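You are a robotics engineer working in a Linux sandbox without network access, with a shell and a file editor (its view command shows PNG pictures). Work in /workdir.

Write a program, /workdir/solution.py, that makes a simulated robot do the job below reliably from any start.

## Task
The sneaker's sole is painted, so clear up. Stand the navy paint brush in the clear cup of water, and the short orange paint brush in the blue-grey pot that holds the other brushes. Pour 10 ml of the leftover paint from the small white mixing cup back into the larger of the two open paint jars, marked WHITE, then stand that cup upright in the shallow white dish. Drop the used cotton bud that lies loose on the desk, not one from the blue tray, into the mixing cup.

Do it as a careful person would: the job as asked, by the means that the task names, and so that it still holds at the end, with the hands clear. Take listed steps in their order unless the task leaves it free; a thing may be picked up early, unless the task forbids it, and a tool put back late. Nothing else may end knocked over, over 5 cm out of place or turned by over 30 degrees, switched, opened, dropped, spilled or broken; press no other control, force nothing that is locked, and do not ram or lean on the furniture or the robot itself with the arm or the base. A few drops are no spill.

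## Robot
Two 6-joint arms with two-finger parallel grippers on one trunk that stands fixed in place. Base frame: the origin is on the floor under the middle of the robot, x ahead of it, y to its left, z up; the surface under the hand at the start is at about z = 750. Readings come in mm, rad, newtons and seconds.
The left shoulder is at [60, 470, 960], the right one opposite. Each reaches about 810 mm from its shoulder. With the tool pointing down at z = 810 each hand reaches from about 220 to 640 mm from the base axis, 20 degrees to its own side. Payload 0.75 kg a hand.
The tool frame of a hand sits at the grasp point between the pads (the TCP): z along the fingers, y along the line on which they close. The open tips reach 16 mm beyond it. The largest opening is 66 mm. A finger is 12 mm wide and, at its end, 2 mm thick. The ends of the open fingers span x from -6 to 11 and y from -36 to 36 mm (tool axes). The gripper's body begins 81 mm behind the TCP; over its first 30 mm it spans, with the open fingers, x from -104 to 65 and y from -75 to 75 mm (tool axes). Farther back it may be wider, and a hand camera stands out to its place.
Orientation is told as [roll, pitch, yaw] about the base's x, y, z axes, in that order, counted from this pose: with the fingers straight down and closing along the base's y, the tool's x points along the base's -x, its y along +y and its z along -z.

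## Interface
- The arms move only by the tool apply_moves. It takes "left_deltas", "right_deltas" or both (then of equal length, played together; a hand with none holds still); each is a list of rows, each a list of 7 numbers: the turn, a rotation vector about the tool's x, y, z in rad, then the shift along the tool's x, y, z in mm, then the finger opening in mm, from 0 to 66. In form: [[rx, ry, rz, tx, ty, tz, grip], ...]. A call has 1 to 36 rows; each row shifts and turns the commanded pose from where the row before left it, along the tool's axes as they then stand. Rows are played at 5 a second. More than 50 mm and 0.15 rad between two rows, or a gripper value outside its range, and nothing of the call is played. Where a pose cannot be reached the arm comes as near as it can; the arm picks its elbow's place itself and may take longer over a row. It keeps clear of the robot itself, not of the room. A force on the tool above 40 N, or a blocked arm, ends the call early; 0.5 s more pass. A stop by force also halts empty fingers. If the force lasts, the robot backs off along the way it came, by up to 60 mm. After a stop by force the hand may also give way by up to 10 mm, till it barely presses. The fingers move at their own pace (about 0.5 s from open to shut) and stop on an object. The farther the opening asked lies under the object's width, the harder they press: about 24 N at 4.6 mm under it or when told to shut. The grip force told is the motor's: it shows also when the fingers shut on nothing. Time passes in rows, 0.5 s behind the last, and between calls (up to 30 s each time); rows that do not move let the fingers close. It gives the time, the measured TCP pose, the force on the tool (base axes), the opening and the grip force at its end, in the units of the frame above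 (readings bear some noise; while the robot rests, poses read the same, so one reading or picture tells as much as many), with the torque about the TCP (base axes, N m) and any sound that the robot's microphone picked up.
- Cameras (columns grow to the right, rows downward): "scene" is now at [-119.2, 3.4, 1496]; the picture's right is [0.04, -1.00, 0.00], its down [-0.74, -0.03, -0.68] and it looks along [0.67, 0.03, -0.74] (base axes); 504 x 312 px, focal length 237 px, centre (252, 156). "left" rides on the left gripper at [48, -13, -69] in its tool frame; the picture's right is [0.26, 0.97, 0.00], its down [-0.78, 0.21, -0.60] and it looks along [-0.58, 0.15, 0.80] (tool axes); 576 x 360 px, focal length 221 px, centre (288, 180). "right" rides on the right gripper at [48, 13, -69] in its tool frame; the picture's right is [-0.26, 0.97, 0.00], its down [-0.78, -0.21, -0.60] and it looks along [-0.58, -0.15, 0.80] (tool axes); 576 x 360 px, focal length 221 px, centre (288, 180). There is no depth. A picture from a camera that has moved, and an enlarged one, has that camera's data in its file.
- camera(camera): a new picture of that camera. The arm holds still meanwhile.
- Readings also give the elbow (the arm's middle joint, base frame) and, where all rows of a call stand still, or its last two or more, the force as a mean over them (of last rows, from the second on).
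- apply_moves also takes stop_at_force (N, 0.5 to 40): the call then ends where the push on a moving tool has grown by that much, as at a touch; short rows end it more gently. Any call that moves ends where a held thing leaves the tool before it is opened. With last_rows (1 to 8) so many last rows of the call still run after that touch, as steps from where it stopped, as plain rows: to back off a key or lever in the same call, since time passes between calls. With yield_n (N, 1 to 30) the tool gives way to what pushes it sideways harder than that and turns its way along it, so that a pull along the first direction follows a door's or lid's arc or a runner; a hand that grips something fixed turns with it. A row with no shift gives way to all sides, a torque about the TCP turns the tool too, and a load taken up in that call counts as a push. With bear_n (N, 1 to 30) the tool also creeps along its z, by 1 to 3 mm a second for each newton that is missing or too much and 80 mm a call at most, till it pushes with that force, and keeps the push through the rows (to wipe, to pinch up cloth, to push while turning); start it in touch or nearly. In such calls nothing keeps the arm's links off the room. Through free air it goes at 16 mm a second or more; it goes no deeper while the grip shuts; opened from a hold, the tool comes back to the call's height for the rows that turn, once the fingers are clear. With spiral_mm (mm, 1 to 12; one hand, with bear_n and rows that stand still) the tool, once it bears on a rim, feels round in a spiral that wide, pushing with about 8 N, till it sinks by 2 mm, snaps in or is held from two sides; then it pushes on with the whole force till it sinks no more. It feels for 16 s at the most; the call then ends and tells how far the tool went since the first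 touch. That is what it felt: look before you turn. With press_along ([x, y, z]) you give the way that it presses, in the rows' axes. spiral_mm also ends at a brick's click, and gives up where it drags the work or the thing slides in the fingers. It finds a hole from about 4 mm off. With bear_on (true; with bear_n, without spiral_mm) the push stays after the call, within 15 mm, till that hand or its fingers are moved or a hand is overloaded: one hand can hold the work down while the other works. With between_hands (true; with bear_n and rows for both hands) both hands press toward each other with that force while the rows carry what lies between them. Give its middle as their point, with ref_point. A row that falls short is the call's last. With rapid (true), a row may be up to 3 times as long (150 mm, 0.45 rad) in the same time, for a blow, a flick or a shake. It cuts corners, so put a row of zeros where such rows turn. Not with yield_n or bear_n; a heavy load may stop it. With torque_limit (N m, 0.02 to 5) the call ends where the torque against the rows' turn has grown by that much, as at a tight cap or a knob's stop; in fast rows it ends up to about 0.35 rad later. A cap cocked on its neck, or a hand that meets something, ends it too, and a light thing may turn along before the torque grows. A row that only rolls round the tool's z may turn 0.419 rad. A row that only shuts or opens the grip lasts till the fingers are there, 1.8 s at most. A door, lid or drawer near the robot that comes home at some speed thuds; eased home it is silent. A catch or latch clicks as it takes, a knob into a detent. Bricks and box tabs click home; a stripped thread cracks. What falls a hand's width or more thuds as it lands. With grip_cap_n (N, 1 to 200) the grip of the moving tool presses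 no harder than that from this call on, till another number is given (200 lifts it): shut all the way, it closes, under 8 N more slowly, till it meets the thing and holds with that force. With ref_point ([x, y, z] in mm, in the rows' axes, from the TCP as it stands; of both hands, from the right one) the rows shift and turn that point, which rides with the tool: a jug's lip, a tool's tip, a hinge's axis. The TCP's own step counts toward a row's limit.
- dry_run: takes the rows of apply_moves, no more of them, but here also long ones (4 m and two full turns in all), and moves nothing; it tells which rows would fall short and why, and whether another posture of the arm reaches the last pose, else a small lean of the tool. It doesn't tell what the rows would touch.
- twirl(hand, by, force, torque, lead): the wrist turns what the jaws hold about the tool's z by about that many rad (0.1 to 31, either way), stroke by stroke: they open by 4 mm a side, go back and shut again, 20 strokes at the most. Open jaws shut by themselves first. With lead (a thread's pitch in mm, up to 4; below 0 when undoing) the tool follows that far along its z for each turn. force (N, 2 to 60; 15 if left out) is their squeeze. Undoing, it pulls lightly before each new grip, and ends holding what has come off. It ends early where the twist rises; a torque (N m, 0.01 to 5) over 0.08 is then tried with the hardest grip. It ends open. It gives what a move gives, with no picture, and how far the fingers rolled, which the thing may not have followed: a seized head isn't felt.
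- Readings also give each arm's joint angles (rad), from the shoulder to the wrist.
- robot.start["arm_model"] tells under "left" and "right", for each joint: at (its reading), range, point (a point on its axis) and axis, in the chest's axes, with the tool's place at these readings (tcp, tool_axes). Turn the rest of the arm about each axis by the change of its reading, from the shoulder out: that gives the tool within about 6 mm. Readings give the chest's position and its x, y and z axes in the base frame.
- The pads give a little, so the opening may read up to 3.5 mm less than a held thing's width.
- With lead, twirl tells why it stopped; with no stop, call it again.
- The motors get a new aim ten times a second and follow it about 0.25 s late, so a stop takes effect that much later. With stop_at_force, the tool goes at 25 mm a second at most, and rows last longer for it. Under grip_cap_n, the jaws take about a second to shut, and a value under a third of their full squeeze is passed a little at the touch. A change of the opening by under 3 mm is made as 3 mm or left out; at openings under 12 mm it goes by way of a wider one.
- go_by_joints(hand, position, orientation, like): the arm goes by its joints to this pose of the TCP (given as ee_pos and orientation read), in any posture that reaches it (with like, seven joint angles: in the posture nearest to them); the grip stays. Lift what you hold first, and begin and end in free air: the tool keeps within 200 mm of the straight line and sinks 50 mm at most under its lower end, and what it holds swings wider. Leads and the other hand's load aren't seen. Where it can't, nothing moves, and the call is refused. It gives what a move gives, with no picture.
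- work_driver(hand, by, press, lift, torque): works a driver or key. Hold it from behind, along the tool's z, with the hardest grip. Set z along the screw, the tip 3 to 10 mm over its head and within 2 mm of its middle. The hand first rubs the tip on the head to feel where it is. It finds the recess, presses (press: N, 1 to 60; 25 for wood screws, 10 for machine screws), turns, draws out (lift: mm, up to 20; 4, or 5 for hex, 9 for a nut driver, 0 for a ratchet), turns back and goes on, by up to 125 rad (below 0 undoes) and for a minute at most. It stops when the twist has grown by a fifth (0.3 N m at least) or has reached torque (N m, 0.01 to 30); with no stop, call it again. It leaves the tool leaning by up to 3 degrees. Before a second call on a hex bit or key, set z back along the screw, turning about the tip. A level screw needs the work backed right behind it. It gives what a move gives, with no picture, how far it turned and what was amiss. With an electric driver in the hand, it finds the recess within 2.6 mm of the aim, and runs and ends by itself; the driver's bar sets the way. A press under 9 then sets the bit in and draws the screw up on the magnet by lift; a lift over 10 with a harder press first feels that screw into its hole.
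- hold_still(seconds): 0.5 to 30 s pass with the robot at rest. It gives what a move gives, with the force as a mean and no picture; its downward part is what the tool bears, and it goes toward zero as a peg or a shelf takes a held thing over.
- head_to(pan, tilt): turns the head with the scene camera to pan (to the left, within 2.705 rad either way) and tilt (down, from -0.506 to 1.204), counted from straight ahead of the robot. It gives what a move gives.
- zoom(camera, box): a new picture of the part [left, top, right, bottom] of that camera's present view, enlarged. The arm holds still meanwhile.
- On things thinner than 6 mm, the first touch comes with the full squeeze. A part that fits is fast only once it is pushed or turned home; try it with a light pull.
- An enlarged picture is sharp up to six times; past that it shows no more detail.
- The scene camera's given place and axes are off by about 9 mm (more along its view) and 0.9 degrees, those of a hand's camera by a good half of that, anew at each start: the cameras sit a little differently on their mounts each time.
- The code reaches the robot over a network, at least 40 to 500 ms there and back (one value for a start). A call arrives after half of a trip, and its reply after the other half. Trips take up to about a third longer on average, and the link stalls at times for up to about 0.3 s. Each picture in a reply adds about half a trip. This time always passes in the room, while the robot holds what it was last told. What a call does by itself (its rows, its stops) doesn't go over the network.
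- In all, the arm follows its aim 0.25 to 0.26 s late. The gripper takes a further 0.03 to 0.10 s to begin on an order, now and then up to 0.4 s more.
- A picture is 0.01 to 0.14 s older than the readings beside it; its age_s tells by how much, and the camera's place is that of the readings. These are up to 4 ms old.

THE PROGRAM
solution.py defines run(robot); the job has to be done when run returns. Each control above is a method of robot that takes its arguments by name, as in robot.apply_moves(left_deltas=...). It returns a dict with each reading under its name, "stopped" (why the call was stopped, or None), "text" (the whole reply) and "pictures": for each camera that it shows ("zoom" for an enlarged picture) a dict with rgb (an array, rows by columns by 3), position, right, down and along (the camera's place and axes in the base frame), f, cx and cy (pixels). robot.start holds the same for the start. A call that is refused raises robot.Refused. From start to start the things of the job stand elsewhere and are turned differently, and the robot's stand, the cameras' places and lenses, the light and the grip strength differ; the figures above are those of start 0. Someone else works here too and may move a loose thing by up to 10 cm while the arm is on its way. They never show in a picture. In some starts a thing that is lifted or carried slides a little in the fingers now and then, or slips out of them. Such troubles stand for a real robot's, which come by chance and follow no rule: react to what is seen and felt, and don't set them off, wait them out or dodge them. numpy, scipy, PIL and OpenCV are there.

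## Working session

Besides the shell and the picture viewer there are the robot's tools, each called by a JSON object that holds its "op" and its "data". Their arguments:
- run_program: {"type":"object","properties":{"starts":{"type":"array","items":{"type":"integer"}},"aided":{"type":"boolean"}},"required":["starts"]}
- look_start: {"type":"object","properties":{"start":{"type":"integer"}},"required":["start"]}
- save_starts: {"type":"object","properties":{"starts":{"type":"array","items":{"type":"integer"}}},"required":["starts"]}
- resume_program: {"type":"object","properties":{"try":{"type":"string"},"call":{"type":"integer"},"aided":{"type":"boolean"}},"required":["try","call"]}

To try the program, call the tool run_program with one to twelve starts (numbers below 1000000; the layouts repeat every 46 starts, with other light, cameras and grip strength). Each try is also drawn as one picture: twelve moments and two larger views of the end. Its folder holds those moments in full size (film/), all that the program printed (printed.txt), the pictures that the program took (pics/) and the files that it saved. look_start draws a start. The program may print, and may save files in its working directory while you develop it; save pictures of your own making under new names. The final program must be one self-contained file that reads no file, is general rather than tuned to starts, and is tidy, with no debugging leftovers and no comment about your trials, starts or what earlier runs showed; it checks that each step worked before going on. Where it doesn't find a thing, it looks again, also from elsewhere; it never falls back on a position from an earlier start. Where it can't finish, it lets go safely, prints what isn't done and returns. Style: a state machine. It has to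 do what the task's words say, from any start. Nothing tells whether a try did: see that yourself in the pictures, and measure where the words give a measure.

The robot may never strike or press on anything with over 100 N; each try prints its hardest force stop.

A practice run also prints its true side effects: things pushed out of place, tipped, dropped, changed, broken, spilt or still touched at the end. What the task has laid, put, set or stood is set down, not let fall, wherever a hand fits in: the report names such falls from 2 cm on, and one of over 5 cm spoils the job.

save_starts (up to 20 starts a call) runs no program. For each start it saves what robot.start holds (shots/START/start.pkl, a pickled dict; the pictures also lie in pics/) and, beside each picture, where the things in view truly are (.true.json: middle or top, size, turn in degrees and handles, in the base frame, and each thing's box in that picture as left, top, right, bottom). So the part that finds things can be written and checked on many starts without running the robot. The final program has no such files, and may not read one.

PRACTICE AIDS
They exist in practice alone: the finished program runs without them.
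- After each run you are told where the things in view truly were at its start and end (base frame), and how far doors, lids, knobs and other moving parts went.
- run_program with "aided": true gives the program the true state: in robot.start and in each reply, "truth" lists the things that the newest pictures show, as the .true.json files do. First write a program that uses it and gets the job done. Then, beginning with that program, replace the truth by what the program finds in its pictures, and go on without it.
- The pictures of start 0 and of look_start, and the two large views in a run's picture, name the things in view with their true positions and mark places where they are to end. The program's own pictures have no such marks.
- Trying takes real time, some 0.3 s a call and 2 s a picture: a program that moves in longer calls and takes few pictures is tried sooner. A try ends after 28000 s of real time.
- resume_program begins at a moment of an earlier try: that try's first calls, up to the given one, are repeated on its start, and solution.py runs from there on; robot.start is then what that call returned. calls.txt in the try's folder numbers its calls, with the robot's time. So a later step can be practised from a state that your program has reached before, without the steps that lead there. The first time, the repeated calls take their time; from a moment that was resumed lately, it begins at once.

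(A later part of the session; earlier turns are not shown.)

View /workdir/tmp/a1.png

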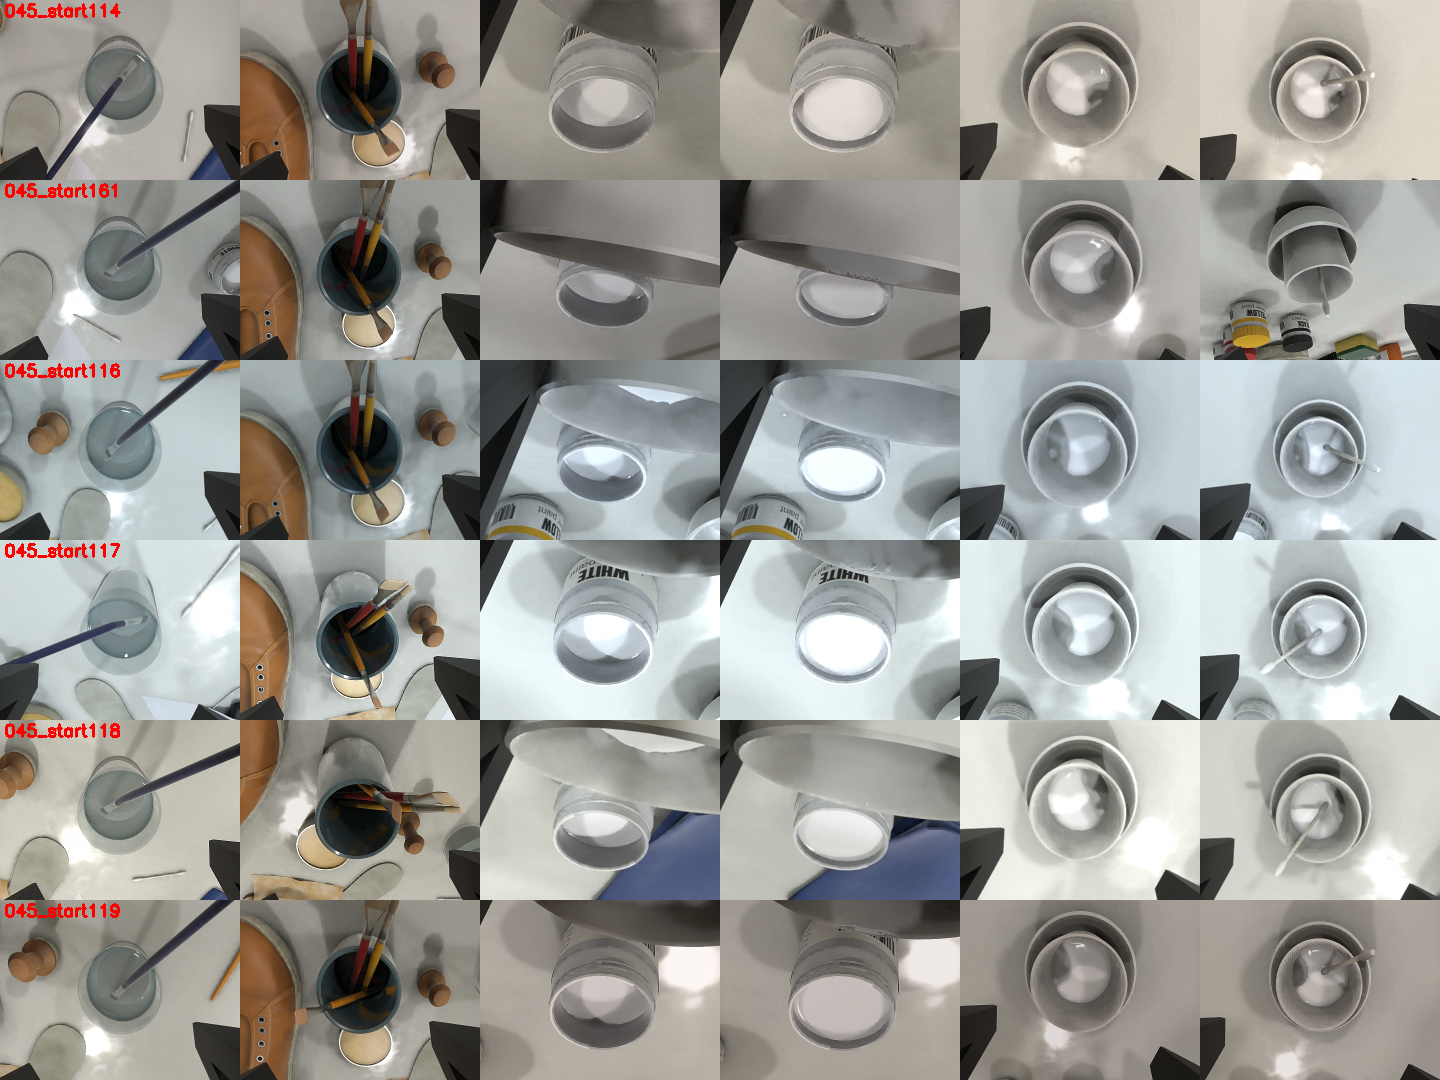

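View /workdir/tmp/a.png

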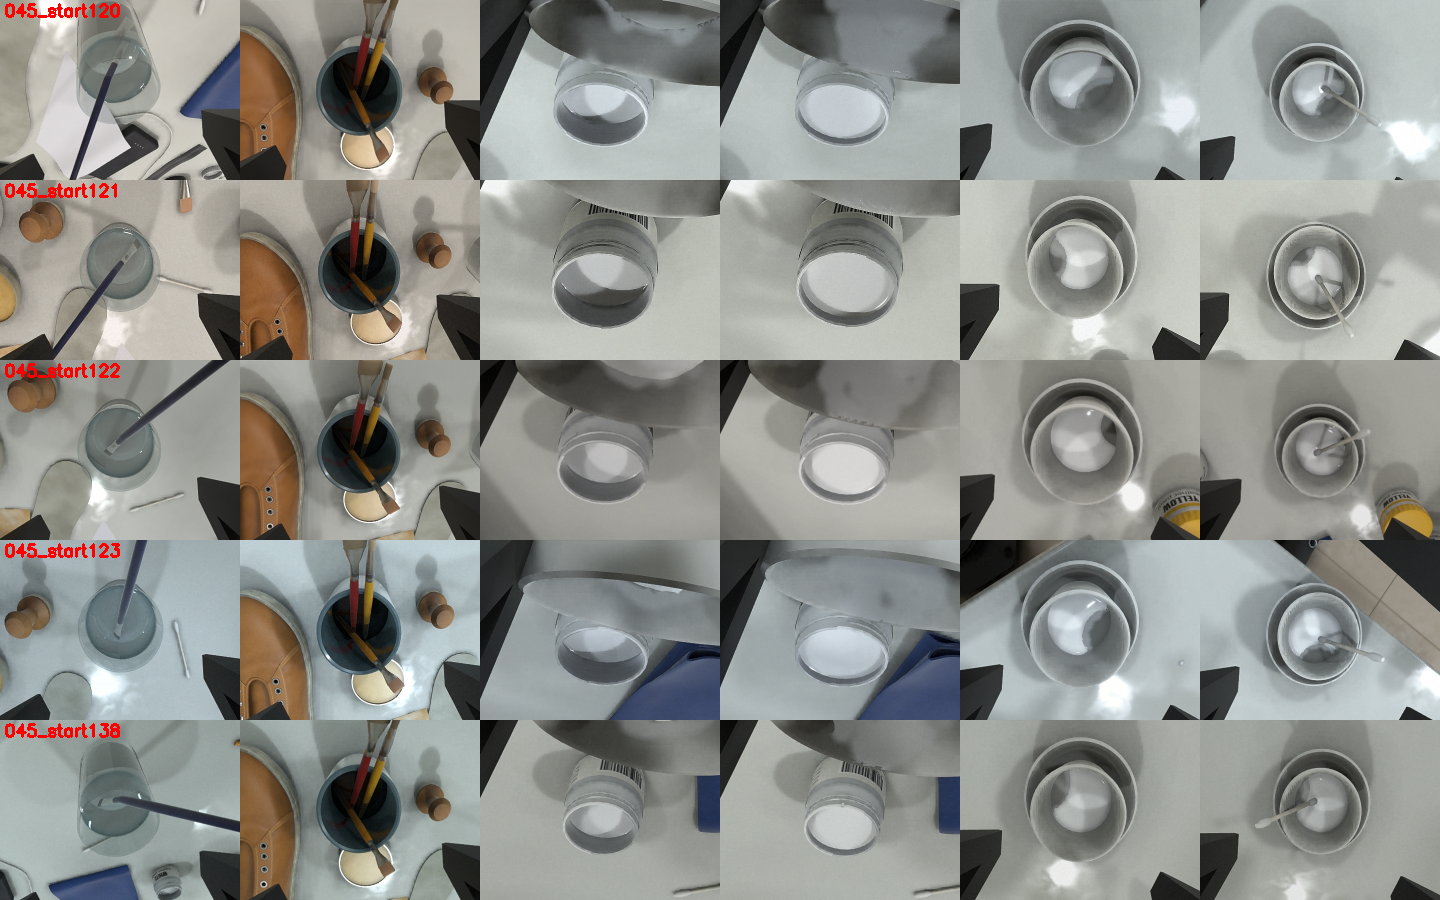

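{"op": "run_program", "data": {"starts": [139,140,141,142,143,144,191,146,239,148,149]}}

```text
start 139: the program ran to its end; ended at 466 s after 295 calls; force stops 0; side effects: none; picture: runs/046_start139/film.png
truly, at the start (base frame, mm): navy paint brush middle [385.0, -324.0, 753.0], turned 97.0 degrees; rinsing cup middle [460.0, -56.0, 793.0], turned 113.0 degrees; short orange paint brush middle [287.0, -37.0, 753.0], turned -86.0 degrees; brush pot middle [505.0, -325.0, 800.0], turned 180.0 degrees; mixing cup middle [391.0, 81.0, 773.0], turned -84.0 degrees; white paint jar middle [320.0, 89.0, 771.0], turned -12.0 degrees; white paint dish middle [262.0, 199.0, 764.0], turned -133.0 degrees; cotton bud middle [556.0, -80.0, 752.0], turned 34.0 degrees; yellow jar cap middle [484.0, 246.0, 789.0], turned -90.0 degrees; wax dauber middle [492.0, -242.0, 785.0], turned 180.0 degrees; yellow paint jar middle [484.0, 246.0, 771.0], turned -90.0 degrees; black jar cap middle [486.0, 322.0, 789.0], turned -90.0 degrees; red jar cap middle [547.0, 266.0, 789.0], turned -90.0 degrees; folded cleaning cloth middle [555.0, 110.0, 753.0], its own corners [[617.0, 180.0, 751.0], [610.0, 180.0, 753.0], [611.0, 176.0, 754.0], [615.0, 173.0, 756.0]], 27% lying open; black paint jar middle [486.0, 322.0, 771.0], turned -90.0 degrees; red paint jar middle [547.0, 266.0, 771.0], turned -90.0 degrees
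truly, at the end (base frame, mm): navy paint brush middle [429.0, -69.0, 842.0], turned 25.0 degrees; rinsing cup middle [457.0, -56.0, 793.0], turned 112.0 degrees; short orange paint brush middle [521.0, -325.0, 821.0], turned 52.0 degrees; brush pot middle [505.0, -325.0, 800.0], turned 180.0 degrees; mixing cup middle [265.0, 199.0, 780.0], turned 154.0 degrees; white paint jar middle [320.0, 89.0, 771.0], turned -12.0 degrees; white paint dish middle [262.0, 199.0, 764.0], turned -133.0 degrees; cotton bud middle [274.0, 211.0, 795.0], turned -136.0 degrees; black jar cap middle [486.0, 322.0, 789.0], turned -90.0 degrees; sponge middle [520.0, 530.0, 766.0]; small spray bottle middle [530.0, 670.0, 862.0], turned -150.0 degrees; black paint jar middle [486.0, 322.0, 771.0], turned -90.0 degrees; yellow jar cap middle [484.0, 246.0, 789.0], turned -90.0 degrees; yellow paint jar middle [484.0, 246.0, 771.0], turned -90.0 degrees; wax dauber middle [492.0, -242.0, 785.0], turned 180.0 degrees; red jar cap middle [547.0, 266.0, 789.0], turned -90.0 degrees
truly, parts that move: middle desk drawer slides from 0 (shut) to 220 (open) mm: 0 at the start, 0 to 0 on the way, 0 at the end; small spray bottle trigger turns from 0 (shut) to 20 (open) degrees: -0 at the start, -0 to -0 on the way, -0 at the end; right desk drawer slides from 0 (shut) to 220 (open) mm: 0 at the start, 0 to 0 on the way, 0 at the end
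by its level the jar has got 9.8 ml

start 140: the program ran to its end; ended at 718 s after 359 calls; force stops 0; side effects: none; picture: runs/046_start140/film.png
truly, at the start (base frame, mm): navy paint brush middle [303.0, -379.0, 753.0], turned -15.0 degrees; rinsing cup middle [457.0, -94.0, 793.0], turned 133.0 degrees; short orange paint brush middle [324.0, -217.0, 753.0], turned -22.0 degrees; brush pot middle [505.0, -275.0, 800.0], turned 180.0 degrees; mixing cup middle [335.0, 107.0, 773.0], turned 68.0 degrees; white paint jar middle [318.0, 179.0, 771.0], turned -171.0 degrees; white paint dish middle [328.0, 353.0, 764.0], turned -180.0 degrees; yellow paint brush middle [484.0, -269.0, 837.0], turned -178.0 degrees; red paint brush middle [485.0, -282.0, 838.0], turned 179.0 degrees; wax dauber middle [492.0, -192.0, 785.0], turned 180.0 degrees; yellow jar cap middle [484.0, 296.0, 789.0], turned -90.0 degrees; yellow paint jar middle [484.0, 296.0, 771.0], turned -90.0 degrees; folded cleaning cloth middle [555.0, 160.0, 753.0], its own corners [[617.0, 230.0, 751.0], [610.0, 230.0, 753.0], [611.0, 226.0, 754.0], [615.0, 223.0, 756.0]], 27% lying open; red jar cap middle [547.0, 316.0, 789.0], turned -90.0 degrees; black jar cap middle [486.0, 372.0, 789.0], turned -90.0 degrees; red paint jar middle [547.0, 316.0, 771.0], turned -90.0 degrees
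truly, at the end (base frame, mm): navy paint brush middle [430.0, -78.0, 842.0], turned -31.0 degrees; rinsing cup middle [457.0, -94.0, 793.0], turned 133.0 degrees; short orange paint brush middle [521.0, -279.0, 822.0], turned 42.0 degrees; brush pot middle [505.0, -275.0, 800.0], turned 180.0 degrees; mixing cup middle [328.0, 352.0, 780.0], turned 57.0 degrees; white paint jar middle [318.0, 179.0, 771.0], turned -171.0 degrees; white paint dish middle [328.0, 353.0, 764.0], turned -180.0 degrees; cotton bud middle [319.0, 367.0, 798.0], turned -56.0 degrees; black jar cap middle [486.0, 372.0, 789.0], turned -90.0 degrees; black paint jar middle [486.0, 372.0, 771.0], turned -90.0 degrees; yellow jar cap middle [484.0, 296.0, 789.0], turned -90.0 degrees; sponge middle [520.0, 580.0, 766.0]; yellow paint jar middle [484.0, 296.0, 771.0], turned -90.0 degrees; red jar cap middle [547.0, 316.0, 789.0], turned -90.0 degrees; kitchen scale tare button middle [504.0, -655.0, 769.0], slid to -0.0 (shut 0.0, open 2.0); small spray bottle middle [530.0, 720.0, 862.0], turned -150.0 degrees
truly, parts that move: kitchen scale tare button slides from 0 (shut) to 2 (open) mm: -0 at the start, -0 to -0 on the way, -0 at the end; middle desk drawer slides from 0 (shut) to 220 (open) mm: 0 at the start, 0 to 0 on the way, 0 at the end; right desk drawer slides from 0 (shut) to 220 (open) mm: 0 at the start, 0 to 0 on the way, 0 at the end
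by its level the jar has got 9.7 ml

start 141: the program ran to its end; ended at 573 s after 355 calls; force stops 0; side effects: none; picture: runs/046_start141/film.png
truly, at the start (base frame, mm): navy paint brush middle [281.0, -258.0, 753.0], turned -51.0 degrees; rinsing cup middle [500.0, -85.0, 793.0], turned -92.0 degrees; short orange paint brush middle [260.0, -68.0, 753.0], turned 58.0 degrees; brush pot middle [505.0, -275.0, 800.0], turned 180.0 degrees; mixing cup middle [355.0, 145.0, 773.0], turned -161.0 degrees; white paint jar middle [402.0, 233.0, 771.0], turned -129.0 degrees; white paint dish middle [255.0, 275.0, 764.0], turned 121.0 degrees; cotton bud middle [565.0, 29.0, 752.0], turned 105.0 degrees; wax dauber middle [492.0, -192.0, 785.0], turned -180.0 degrees; open wax tin middle [590.0, -245.0, 760.0], turned 180.0 degrees; yellow jar cap middle [484.0, 296.0, 789.0], turned -90.0 degrees; yellow paint jar middle [484.0, 296.0, 771.0], turned -90.0 degrees; folded cleaning cloth middle [555.0, 160.0, 753.0], its own corners [[617.0, 230.0, 751.0], [610.0, 231.0, 753.0], [611.0, 227.0, 754.0], [615.0, 223.0, 756.0]], 27% lying open; black jar cap middle [486.0, 372.0, 789.0], turned -90.0 degrees
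truly, at the end (base frame, mm): navy paint brush middle [476.0, -64.0, 842.0], turned -39.0 degrees; rinsing cup middle [500.0, -85.0, 793.0], turned -92.0 degrees; short orange paint brush middle [521.0, -269.0, 822.0], turned 76.0 degrees; brush pot middle [505.0, -275.0, 800.0], turned 180.0 degrees; mixing cup middle [256.0, 276.0, 780.0], turned 48.0 degrees; white paint jar middle [402.0, 233.0, 771.0], turned -129.0 degrees; white paint dish middle [255.0, 275.0, 764.0], turned 121.0 degrees; cotton bud middle [247.0, 293.0, 799.0], turned 121.0 degrees; black jar cap middle [486.0, 372.0, 789.0], turned -90.0 degrees; yellow paint brush middle [484.0, -269.0, 837.0], turned -178.0 degrees; black paint jar middle [486.0, 372.0, 771.0], turned -90.0 degrees; yellow jar cap middle [484.0, 296.0, 789.0], turned -90.0 degrees; sponge middle [520.0, 580.0, 766.0]; yellow paint jar middle [484.0, 296.0, 771.0], turned -90.0 degrees; red jar cap middle [547.0, 316.0, 789.0], turned -90.0 degrees; kitchen scale tare button middle [504.0, -655.0, 769.0], slid to -0.0 (shut 0.0, open 2.0)
truly, parts that move: kitchen scale tare button slides from 0 (shut) to 2 (open) mm: -0 at the start, -0 to -0 on the way, -0 at the end; middle desk drawer slides from 0 (shut) to 220 (open) mm: 0 at the start, 0 to 0 on the way, 0 at the end
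by its level the jar has got 9.4 ml

start 142: the program ran to its end; ended at 549 s after 303 calls; force stops 0; side effects: none; picture: runs/046_start142/film.png
truly, at the start (base frame, mm): navy paint brush middle [294.0, -228.0, 753.0], turned -91.0 degrees; rinsing cup middle [477.0, -119.0, 793.0], turned -154.0 degrees; short orange paint brush middle [259.0, -158.0, 753.0], turned -92.0 degrees; brush pot middle [505.0, -325.0, 800.0], turned 180.0 degrees; mixing cup middle [405.0, -4.0, 773.0], turned -150.0 degrees; white paint jar middle [440.0, 96.0, 771.0], turned 178.0 degrees; white paint dish middle [371.0, 257.0, 764.0], turned 143.0 degrees; cotton bud middle [573.0, -67.0, 752.0], turned 132.0 degrees; red paint brush middle [484.0, -332.0, 838.0], turned 179.0 degrees; yellow paint brush middle [484.0, -319.0, 837.0], turned -178.0 degrees; wax dauber middle [492.0, -242.0, 785.0], turned 180.0 degrees; open wax tin middle [590.0, -295.0, 760.0], turned 180.0 degrees; brown sneaker middle [629.0, -435.0, 801.0], turned -176.0 degrees; yellow jar cap middle [484.0, 246.0, 789.0], turned -90.0 degrees; grey insole middle [682.0, -177.0, 752.0], turned 3.0 degrees; stained rag middle [724.0, -258.0, 759.0], its own corners [[777.0, -325.0, 753.0], [714.0, -340.0, 751.0], [638.0, -214.0, 751.0], [740.0, -214.0, 754.0]], 67% lying open
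truly, at the end (base frame, mm): navy paint brush middle [448.0, -134.0, 844.0], turned 25.0 degrees; rinsing cup middle [477.0, -119.0, 793.0], turned -154.0 degrees; short orange paint brush middle [521.0, -324.0, 821.0], turned -51.0 degrees; brush pot middle [505.0, -325.0, 800.0], turned 180.0 degrees; mixing cup middle [371.0, 257.0, 780.0], turned 134.0 degrees; white paint jar middle [440.0, 96.0, 771.0], turned 178.0 degrees; white paint dish middle [371.0, 257.0, 764.0], turned 143.0 degrees; cotton bud middle [366.0, 251.0, 792.0], turned -121.0 degrees; black jar cap middle [486.0, 322.0, 789.0], turned -90.0 degrees; sponge middle [520.0, 530.0, 766.0]; small spray bottle middle [530.0, 670.0, 862.0], turned -150.0 degrees; black paint jar middle [486.0, 322.0, 771.0], turned -90.0 degrees; yellow jar cap middle [484.0, 246.0, 789.0], turned -90.0 degrees; wax dauber middle [492.0, -242.0, 785.0], turned 180.0 degrees; yellow paint jar middle [484.0, 246.0, 771.0], turned -90.0 degrees; red jar cap middle [547.0, 266.0, 789.0], turned -90.0 degrees
truly, parts that move: middle desk drawer slides from 0 (shut) to 220 (open) mm: 0 at the start, 0 to 0 on the way, 0 at the end; small spray bottle trigger turns from 0 (shut) to 20 (open) degrees: -0 at the start, -0 to -0 on the way, -0 at the end; right desk drawer slides from 0 (shut) to 220 (open) mm: 0 at the start, 0 to 0 on the way, 0 at the end
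trouble: the orange brush does not show where it was expected
by its level the jar has got 10.0 ml

start 143: the program ran to its end; ended at 583 s after 353 calls; force stops 0; side effects: none; picture: runs/046_start143/film.png
truly, at the start (base frame, mm): navy paint brush middle [371.0, -282.0, 753.0], turned -1.0 degrees; rinsing cup middle [488.0, -12.0, 793.0], turned 92.0 degrees; short orange paint brush middle [372.0, -69.0, 753.0], turned 85.0 degrees; brush pot middle [505.0, -225.0, 800.0], turned 180.0 degrees; mixing cup middle [252.0, 189.0, 773.0], turned -177.0 degrees; white paint jar middle [454.0, 267.0, 771.0], turned -124.0 degrees; white paint dish middle [360.0, 398.0, 764.0], turned 71.0 degrees; cotton bud middle [466.0, 126.0, 752.0], turned -107.0 degrees; red paint brush middle [485.0, -232.0, 838.0], turned 179.0 degrees; yellow paint brush middle [484.0, -219.0, 837.0], turned -178.0 degrees; wax dauber middle [492.0, -142.0, 785.0], turned 180.0 degrees; yellow jar cap middle [484.0, 346.0, 789.0], turned -90.0 degrees; yellow paint jar middle [484.0, 346.0, 771.0], turned -90.0 degrees; black jar cap middle [486.0, 422.0, 789.0], turned -90.0 degrees; red jar cap middle [547.0, 366.0, 789.0], turned -90.0 degrees; open wax tin middle [590.0, -195.0, 760.0], turned 180.0 degrees
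truly, at the end (base frame, mm): navy paint brush middle [519.0, -17.0, 842.0], turned 170.0 degrees; rinsing cup middle [488.0, -12.0, 793.0], turned 92.0 degrees; brush pot middle [505.0, -225.0, 800.0], turned 180.0 degrees; mixing cup middle [360.0, 398.0, 780.0], turned 16.0 degrees; white paint jar middle [454.0, 267.0, 771.0], turned -124.0 degrees; white paint dish middle [360.0, 398.0, 764.0], turned 71.0 degrees; cotton bud middle [361.0, 382.0, 796.0], turned 105.0 degrees; black jar cap middle [486.0, 422.0, 789.0], turned -90.0 degrees; yellow jar cap middle [484.0, 346.0, 789.0], turned -90.0 degrees; black paint jar middle [486.0, 422.0, 771.0], turned -90.0 degrees; yellow paint jar middle [484.0, 346.0, 771.0], turned -90.0 degrees; kitchen scale tare button middle [504.0, -605.0, 769.0], slid to -0.0 (shut 0.0, open 2.0); red jar cap middle [547.0, 366.0, 789.0], turned -90.0 degrees; red paint jar middle [547.0, 366.0, 771.0], turned -90.0 degrees; sponge middle [520.0, 630.0, 766.0]; green jar cap middle [610.0, 378.0, 789.0], turned -90.0 degrees
truly, parts that move: kitchen scale tare button slides from 0 (shut) to 2 (open) mm: -0 at the start, -0 to -0 on the way, -0 at the end; middle desk drawer slides from 0 (shut) to 220 (open) mm: 0 at the start, 0 to 0 on the way, 0 at the end
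trouble: the navy brush is not in the hand
by its level the jar has got 9.9 ml

start 144: the program ran to its end; ended at 546 s after 325 calls; force stops 0; side effects: none; picture: runs/046_start144/film.png
truly, at the start (base frame, mm): navy paint brush middle [297.0, -205.0, 753.0], turned 112.0 degrees; rinsing cup middle [496.0, -62.0, 793.0], turned 4.0 degrees; short orange paint brush middle [286.0, -47.0, 753.0], turned -161.0 degrees; brush pot middle [505.0, -275.0, 800.0], turned 180.0 degrees; mixing cup middle [426.0, 59.0, 773.0], turned 99.0 degrees; white paint jar middle [353.0, 127.0, 771.0], turned 134.0 degrees; white paint dish middle [237.0, 323.0, 764.0], turned 81.0 degrees; cotton bud middle [523.0, 53.0, 752.0], turned -77.0 degrees; wax dauber middle [492.0, -192.0, 785.0], turned 180.0 degrees; yellow jar cap middle [484.0, 296.0, 789.0], turned -90.0 degrees; yellow paint jar middle [484.0, 296.0, 771.0], turned -90.0 degrees; folded cleaning cloth middle [555.0, 160.0, 753.0], its own corners [[617.0, 230.0, 751.0], [610.0, 230.0, 753.0], [611.0, 226.0, 754.0], [615.0, 223.0, 756.0]], 27% lying open; red jar cap middle [547.0, 316.0, 789.0], turned -90.0 degrees; black jar cap middle [486.0, 372.0, 789.0], turned -90.0 degrees; red paint jar middle [547.0, 316.0, 771.0], turned -90.0 degrees; open wax tin middle [590.0, -245.0, 760.0], turned 180.0 degrees
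truly, at the end (base frame, mm): navy paint brush middle [466.0, -75.0, 844.0], turned 24.0 degrees; rinsing cup middle [496.0, -62.0, 793.0], turned 4.0 degrees; short orange paint brush middle [521.0, -272.0, 822.0], turned 64.0 degrees; brush pot middle [505.0, -275.0, 800.0], turned 180.0 degrees; mixing cup middle [238.0, 324.0, 780.0], turned -35.0 degrees; white paint jar middle [353.0, 127.0, 771.0], turned 134.0 degrees; white paint dish middle [237.0, 323.0, 764.0], turned 81.0 degrees; cotton bud middle [230.0, 331.0, 793.0], turned -48.0 degrees; black jar cap middle [486.0, 372.0, 789.0], turned -90.0 degrees; black paint jar middle [486.0, 372.0, 771.0], turned -90.0 degrees; yellow jar cap middle [484.0, 296.0, 789.0], turned -90.0 degrees; sponge middle [520.0, 580.0, 766.0]; yellow paint jar middle [484.0, 296.0, 771.0], turned -90.0 degrees; red jar cap middle [547.0, 316.0, 789.0], turned -90.0 degrees; small spray bottle middle [530.0, 720.0, 862.0], turned -150.0 degrees; red paint jar middle [547.0, 316.0, 771.0], turned -90.0 degrees
truly, parts that move: kitchen scale tare button slides from 0 (shut) to 2 (open) mm: -0 at the start, -0 to -0 on the way, -0 at the end; middle desk drawer slides from 0 (shut) to 220 (open) mm: 0 at the start, 0 to 0 on the way, 0 at the end; right desk drawer slides from 0 (shut) to 220 (open) mm: 0 at the start, 0 to 0 on the way, 0 at the end; left desk drawer slides from 0 (shut) to 220 (open) mm: 0 at the start, 0 to 0 on the way, 0 at the end
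by its level the jar has got 9.5 ml

start 191: the program ran to its end; ended at 579 s after 358 calls; force stops 0; side effects: none; picture: runs/046_start191/film.png
truly, at the start (base frame, mm): navy paint brush middle [269.0, -318.0, 753.0], turned -39.0 degrees; rinsing cup middle [452.0, -55.0, 793.0], turned 169.0 degrees; short orange paint brush middle [233.0, -121.0, 753.0], turned 94.0 degrees; brush pot middle [455.0, -275.0, 800.0], turned 180.0 degrees; mixing cup middle [356.0, -63.0, 773.0], turned -168.0 degrees; white paint jar middle [268.0, 81.0, 771.0], turned 139.0 degrees; white paint dish middle [341.0, 289.0, 764.0], turned 126.0 degrees; cotton bud middle [408.0, 58.0, 752.0], turned 131.0 degrees; red paint brush middle [435.0, -282.0, 838.0], turned 179.0 degrees; yellow paint brush middle [434.0, -269.0, 837.0], turned -178.0 degrees; wax dauber middle [442.0, -192.0, 785.0], turned 180.0 degrees; yellow jar cap middle [434.0, 296.0, 789.0], turned -90.0 degrees; yellow paint jar middle [434.0, 296.0, 771.0], turned -90.0 degrees; folded cleaning cloth middle [505.0, 160.0, 753.0], its own corners [[567.0, 230.0, 751.0], [560.0, 230.0, 753.0], [561.0, 226.0, 754.0], [565.0, 223.0, 756.0]], 27% lying open; red jar cap middle [497.0, 316.0, 789.0], turned -90.0 degrees; black jar cap middle [436.0, 372.0, 789.0], turned -90.0 degrees
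truly, at the end (base frame, mm): navy paint brush middle [483.0, -62.0, 842.0], turned 164.0 degrees; rinsing cup middle [452.0, -55.0, 793.0], turned 169.0 degrees; brush pot middle [455.0, -275.0, 800.0], turned 180.0 degrees; mixing cup middle [338.0, 289.0, 780.0], turned 118.0 degrees; white paint jar middle [268.0, 81.0, 771.0], turned 139.0 degrees; white paint dish middle [341.0, 289.0, 764.0], turned 126.0 degrees; cotton bud middle [330.0, 303.0, 796.0], turned 119.0 degrees; red paint brush middle [434.0, -281.0, 837.0], turned 178.0 degrees; black jar cap middle [436.0, 372.0, 789.0], turned -90.0 degrees; black paint jar middle [436.0, 372.0, 771.0], turned -90.0 degrees; yellow jar cap middle [434.0, 296.0, 789.0], turned -90.0 degrees; sponge middle [470.0, 580.0, 766.0]; yellow paint jar middle [434.0, 296.0, 771.0], turned -90.0 degrees; red jar cap middle [497.0, 316.0, 789.0], turned -90.0 degrees; small spray bottle middle [480.0, 720.0, 862.0], turned -150.0 degrees; red paint jar middle [497.0, 316.0, 771.0], turned -90.0 degrees
truly, parts that move: kitchen scale tare button slides from 0 (shut) to 2 (open) mm: -0 at the start, -0 to -0 on the way, -0 at the end
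trouble: the right hand does not meet the desk
by its level the jar has got 9.8 ml

start 146: the program ran to its end; ended at 645 s after 416 calls; force stops 0; side effects: none; picture: runs/046_start146/film.png
truly, at the start (base frame, mm): navy paint brush middle [278.0, -353.0, 753.0], turned -140.0 degrees; rinsing cup middle [456.0, -113.0, 793.0], turned 125.0 degrees; short orange paint brush middle [231.0, -196.0, 753.0], turned 109.0 degrees; brush pot middle [505.0, -325.0, 800.0], turned 180.0 degrees; mixing cup middle [242.0, -55.0, 773.0], turned 101.0 degrees; white paint jar middle [352.0, 152.0, 771.0], turned 30.0 degrees; white paint dish middle [295.0, 342.0, 764.0], turned 121.0 degrees; cotton bud middle [548.0, -5.0, 752.0], turned -158.0 degrees; red paint brush middle [485.0, -332.0, 838.0], turned 179.0 degrees; yellow paint brush middle [484.0, -319.0, 837.0], turned -178.0 degrees; wax dauber middle [492.0, -242.0, 785.0], turned -180.0 degrees; yellow jar cap middle [484.0, 246.0, 789.0], turned -90.0 degrees; open wax tin middle [590.0, -295.0, 760.0], turned 180.0 degrees; yellow paint jar middle [484.0, 246.0, 771.0], turned -90.0 degrees; folded cleaning cloth middle [555.0, 110.0, 753.0], its own corners [[617.0, 180.0, 751.0], [610.0, 181.0, 753.0], [611.0, 177.0, 754.0], [615.0, 173.0, 756.0]], 27% lying open; black jar cap middle [486.0, 322.0, 789.0], turned -90.0 degrees
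truly, at the end (base frame, mm): navy paint brush middle [479.0, -134.0, 842.0], turned 137.0 degrees; rinsing cup middle [456.0, -113.0, 793.0], turned 125.0 degrees; short orange paint brush middle [521.0, -326.0, 821.0], turned -57.0 degrees; brush pot middle [505.0, -325.0, 800.0], turned 180.0 degrees; mixing cup middle [297.0, 338.0, 780.0], turned 135.0 degrees; white paint jar middle [352.0, 152.0, 771.0], turned 30.0 degrees; white paint dish middle [296.0, 341.0, 764.0], turned 121.0 degrees; cotton bud middle [294.0, 347.0, 793.0], turned 106.0 degrees; black jar cap middle [486.0, 322.0, 789.0], turned -90.0 degrees; sponge middle [520.0, 530.0, 766.0]; small spray bottle middle [530.0, 670.0, 862.0], turned -150.0 degrees; black paint jar middle [486.0, 322.0, 771.0], turned -90.0 degrees; yellow jar cap middle [484.0, 246.0, 789.0], turned -90.0 degrees; wax dauber middle [492.0, -242.0, 785.0], turned -180.0 degrees; yellow paint jar middle [484.0, 246.0, 771.0], turned -90.0 degrees; red jar cap middle [547.0, 266.0, 789.0], turned -90.0 degrees
truly, parts that move: small spray bottle trigger turns from 0 (shut) to 20 (open) degrees: -0 at the start, -0 to -0 on the way, -0 at the end; right desk drawer slides from 0 (shut) to 220 (open) mm: 0 at the start, 0 to 0 on the way, 0 at the end; middle desk drawer slides from 0 (shut) to 220 (open) mm: 0 at the start, 0 to 0 on the way, 0 at the end; left desk drawer slides from 0 (shut) to 220 (open) mm: 0 at the start, 0 to 0 on the way, 0 at the end
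by its level the jar has got 9.4 ml
trouble: the cotton bud does not show where it was expected
trouble: the cotton bud does not show where it was expected
trouble: the left arm was stopped: stopped in row 3 (left hand): the held thing left the tool; the commanded pose is now the measured one
trouble: the cotton bud is not in the hand

start 239: the program ran to its end; ended at 552 s after 312 calls; force stops 0; side effects: none; picture: runs/046_start239/film.png
truly, at the start (base frame, mm): navy paint brush middle [282.0, -379.0, 753.0], turned 40.0 degrees; rinsing cup middle [446.0, -163.0, 793.0], turned 180.0 degrees; short orange paint brush middle [242.0, -5.0, 753.0], turned 0.0 degrees; brush pot middle [455.0, -325.0, 800.0], turned 180.0 degrees; mixing cup middle [250.0, -107.0, 773.0], turned 168.0 degrees; white paint jar middle [401.0, 167.0, 771.0], turned 108.0 degrees; white paint dish middle [241.0, 124.0, 764.0], turned 115.0 degrees; cotton bud middle [459.0, -72.0, 752.0], turned 145.0 degrees; red paint brush middle [435.0, -332.0, 838.0], turned 179.0 degrees; yellow paint brush middle [434.0, -319.0, 837.0], turned -178.0 degrees; wax dauber middle [442.0, -242.0, 785.0], turned -180.0 degrees; yellow jar cap middle [434.0, 246.0, 789.0], turned -90.0 degrees; folded cleaning cloth middle [505.0, 110.0, 753.0], its own corners [[567.0, 180.0, 751.0], [560.0, 181.0, 753.0], [561.0, 177.0, 754.0], [565.0, 173.0, 756.0]], 27% lying open; yellow paint jar middle [434.0, 246.0, 771.0], turned -90.0 degrees; open wax tin middle [540.0, -295.0, 760.0], turned 180.0 degrees; red jar cap middle [497.0, 266.0, 789.0], turned -90.0 degrees
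truly, at the end (base frame, mm): navy paint brush middle [472.0, -180.0, 842.0], turned 147.0 degrees; rinsing cup middle [446.0, -163.0, 793.0], turned -180.0 degrees; brush pot middle [455.0, -325.0, 800.0], turned 180.0 degrees; mixing cup middle [241.0, 124.0, 780.0], turned 155.0 degrees; white paint jar middle [401.0, 167.0, 771.0], turned 108.0 degrees; white paint dish middle [241.0, 124.0, 764.0], turned 115.0 degrees; cotton bud middle [235.0, 143.0, 800.0], turned 86.0 degrees; black jar cap middle [436.0, 322.0, 789.0], turned -90.0 degrees; sponge middle [470.0, 530.0, 766.0]; small spray bottle middle [480.0, 670.0, 862.0], turned -150.0 degrees; black paint jar middle [436.0, 322.0, 771.0], turned -90.0 degrees; yellow jar cap middle [434.0, 246.0, 789.0], turned -90.0 degrees; red jar cap middle [497.0, 266.0, 789.0], turned -90.0 degrees; wax dauber middle [442.0, -242.0, 785.0], turned -180.0 degrees; yellow paint jar middle [434.0, 246.0, 771.0], turned -90.0 degrees; brown sneaker middle [580.0, -435.0, 801.0], turned -176.0 degrees
truly, parts that move: small spray bottle trigger turns from 0 (shut) to 20 (open) degrees: -0 at the start, -0 to -0 on the way, -0 at the end
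by its level the jar has got 10.3 ml

start 148: the program ran to its end; ended at 456 s after 291 calls; force stops 0; side effects: none; picture: runs/046_start148/film.png
truly, at the start (base frame, mm): navy paint brush middle [295.0, -434.0, 753.0], turned 87.0 degrees; rinsing cup middle [432.0, -173.0, 793.0], turned 81.0 degrees; short orange paint brush middle [308.0, -222.0, 753.0], turned -36.0 degrees; brush pot middle [455.0, -325.0, 800.0], turned 180.0 degrees; mixing cup middle [388.0, -78.0, 773.0], turned 93.0 degrees; white paint jar middle [360.0, 68.0, 771.0], turned 18.0 degrees; white paint dish middle [269.0, 165.0, 764.0], turned -112.0 degrees; cotton bud middle [519.0, -16.0, 752.0], turned 57.0 degrees; red paint brush middle [434.0, -332.0, 838.0], turned 179.0 degrees; yellow paint brush middle [434.0, -319.0, 837.0], turned -178.0 degrees; yellow jar cap middle [434.0, 246.0, 789.0], turned -90.0 degrees; folded cleaning cloth middle [505.0, 110.0, 753.0], its own corners [[567.0, 180.0, 751.0], [560.0, 180.0, 753.0], [561.0, 176.0, 754.0], [565.0, 173.0, 756.0]], 27% lying open; yellow paint jar middle [434.0, 246.0, 771.0], turned -90.0 degrees; wax dauber middle [442.0, -242.0, 785.0], turned 180.0 degrees; red jar cap middle [497.0, 266.0, 789.0], turned -90.0 degrees; red paint jar middle [497.0, 266.0, 771.0], turned -90.0 degrees
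truly, at the end (base frame, mm): navy paint brush middle [462.0, -182.0, 842.0], turned 167.0 degrees; rinsing cup middle [432.0, -173.0, 793.0], turned 81.0 degrees; short orange paint brush middle [472.0, -322.0, 822.0], turned 67.0 degrees; brush pot middle [455.0, -325.0, 800.0], turned 180.0 degrees; mixing cup middle [268.0, 166.0, 780.0], turned -23.0 degrees; white paint jar middle [360.0, 68.0, 771.0], turned 18.0 degrees; white paint dish middle [269.0, 165.0, 764.0], turned -112.0 degrees; cotton bud middle [263.0, 185.0, 799.0], turned -75.0 degrees; red paint brush middle [434.0, -332.0, 837.0], turned 179.0 degrees; yellow paint brush middle [434.0, -319.0, 837.0], turned -178.0 degrees; black jar cap middle [436.0, 322.0, 789.0], turned -90.0 degrees; sponge middle [470.0, 530.0, 766.0]; small spray bottle middle [480.0, 670.0, 862.0], turned -150.0 degrees; black paint jar middle [436.0, 322.0, 771.0], turned -90.0 degrees; yellow jar cap middle [434.0, 246.0, 789.0], turned -90.0 degrees; wax dauber middle [442.0, -242.0, 785.0], turned 180.0 degrees
truly, parts that move: small spray bottle trigger turns from 0 (shut) to 20 (open) degrees: -0 at the start, -0 to -0 on the way, -0 at the end
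by its level the jar has got 10.4 ml

start 149: the program ran to its end; ended at 910 s after 560 calls; force stops 0; side effects: rinse cup was pushed out of place; picture: runs/046_start149/film.png
truly, at the start (base frame, mm): navy paint brush middle [337.0, -198.0, 753.0], turned 132.0 degrees; rinsing cup middle [588.0, 75.0, 793.0], turned 81.0 degrees; short orange paint brush middle [290.0, -33.0, 753.0], turned 113.0 degrees; brush pot middle [555.0, -175.0, 800.0], turned 180.0 degrees; mixing cup middle [428.0, 30.0, 773.0], turned -37.0 degrees; white paint jar middle [483.0, 273.0, 771.0], turned 73.0 degrees; white paint dish middle [387.0, 239.0, 764.0], turned 47.0 degrees; cotton bud middle [590.0, 165.0, 752.0], turned 17.0 degrees; red paint brush middle [535.0, -182.0, 838.0], turned 179.0 degrees; yellow paint brush middle [534.0, -169.0, 837.0], turned -178.0 degrees; yellow jar cap middle [534.0, 396.0, 789.0], turned -90.0 degrees; middle desk drawer middle [359.0, 175.0, 633.0], slid to 0.0 (shut 0.0, open 220.0); wax dauber middle [542.0, -92.0, 785.0], turned -180.0 degrees; folded cleaning cloth middle [605.0, 260.0, 753.0], its own corners [[667.0, 330.0, 751.0], [660.0, 331.0, 753.0], [661.0, 327.0, 754.0], [665.0, 323.0, 756.0]], 27% lying open; yellow paint jar middle [534.0, 396.0, 771.0], turned -90.0 degrees
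truly, at the end (base frame, mm): navy paint brush middle [654.0, 92.0, 754.0], turned -131.0 degrees; rinsing cup middle [568.0, 93.0, 793.0], turned 48.0 degrees; brush pot middle [555.0, -175.0, 800.0], turned 180.0 degrees; mixing cup middle [388.0, 237.0, 780.0], turned 37.0 degrees; white paint jar middle [483.0, 273.0, 771.0], turned 73.0 degrees; white paint dish middle [387.0, 239.0, 764.0], turned 47.0 degrees; cotton bud middle [384.0, 229.0, 792.0], turned -109.0 degrees; black jar cap middle [536.0, 472.0, 789.0], turned -90.0 degrees; yellow jar cap middle [534.0, 396.0, 789.0], turned -90.0 degrees; black paint jar middle [536.0, 472.0, 771.0], turned -90.0 degrees; yellow paint jar middle [534.0, 396.0, 771.0], turned -90.0 degrees; kitchen scale tare button middle [554.0, -555.0, 769.0], slid to -0.0 (shut 0.0, open 2.0); red jar cap middle [597.0, 416.0, 789.0], turned -90.0 degrees; red paint jar middle [597.0, 416.0, 771.0], turned -90.0 degrees; right desk drawer middle [359.0, -385.0, 633.0], slid to 0.0 (shut 0.0, open 220.0); sponge middle [570.0, 680.0, 766.0]
truly, parts that move: middle desk drawer slides from 0 (shut) to 220 (open) mm: 0 at the start, 0 to 0 on the way, 0 at the end; right desk drawer slides from 0 (shut) to 220 (open) mm: 0 at the start, 0 to 0 on the way, 0 at the end; kitchen scale tare button slides from 0 (shut) to 2 (open) mm: -0 at the start, -0 to -0 on the way, -0 at the end
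trouble: the right arm was stopped: stopped in row 14 (right hand): the held thing left the tool; the commanded pose is now the measured one
trouble: the navy brush is not in the hand
trouble: the navy brush does not show in the cup of water
trouble: the navy brush cannot be taken where it was expected
trouble: the navy brush cannot be taken where it was expected
trouble: the navy brush is not in the hand
trouble: the navy brush cannot be taken where it was expected
trouble: the navy brush cannot be taken where it was expected
trouble: the navy brush is nowhere to be seen
by its level the jar has got 9.3 ml
not done: stand the navy brush in the cup of water
```

```bash
cd /workdir && cmp solution.py old/clean_043.py && ./py tmp/sheet2.py 046_start{139,140,141,142,143,144} && ls runs/046_start149 && cat runs/046_start149/printed.txt
```

```text
calls.txt
film
film.png
pics
printed.txt
solution.py
trouble: the right arm was stopped: stopped in row 14 (right hand): the held thing left the tool; the commanded pose is now the measured one
trouble: the navy brush is not in the hand
trouble: the navy brush does not show in the cup of water
trouble: the navy brush cannot be taken where it was expected
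trouble: the navy brush cannot be taken where it was expected
trouble: the navy brush is not in the hand
trouble: the navy brush cannot be taken where it was expected
trouble: the navy brush cannot be taken where it was expected
trouble: the navy brush is nowhere to be seen
by its level the jar has got 9.3 ml
not done: stand the navy brush in the cup of water
```

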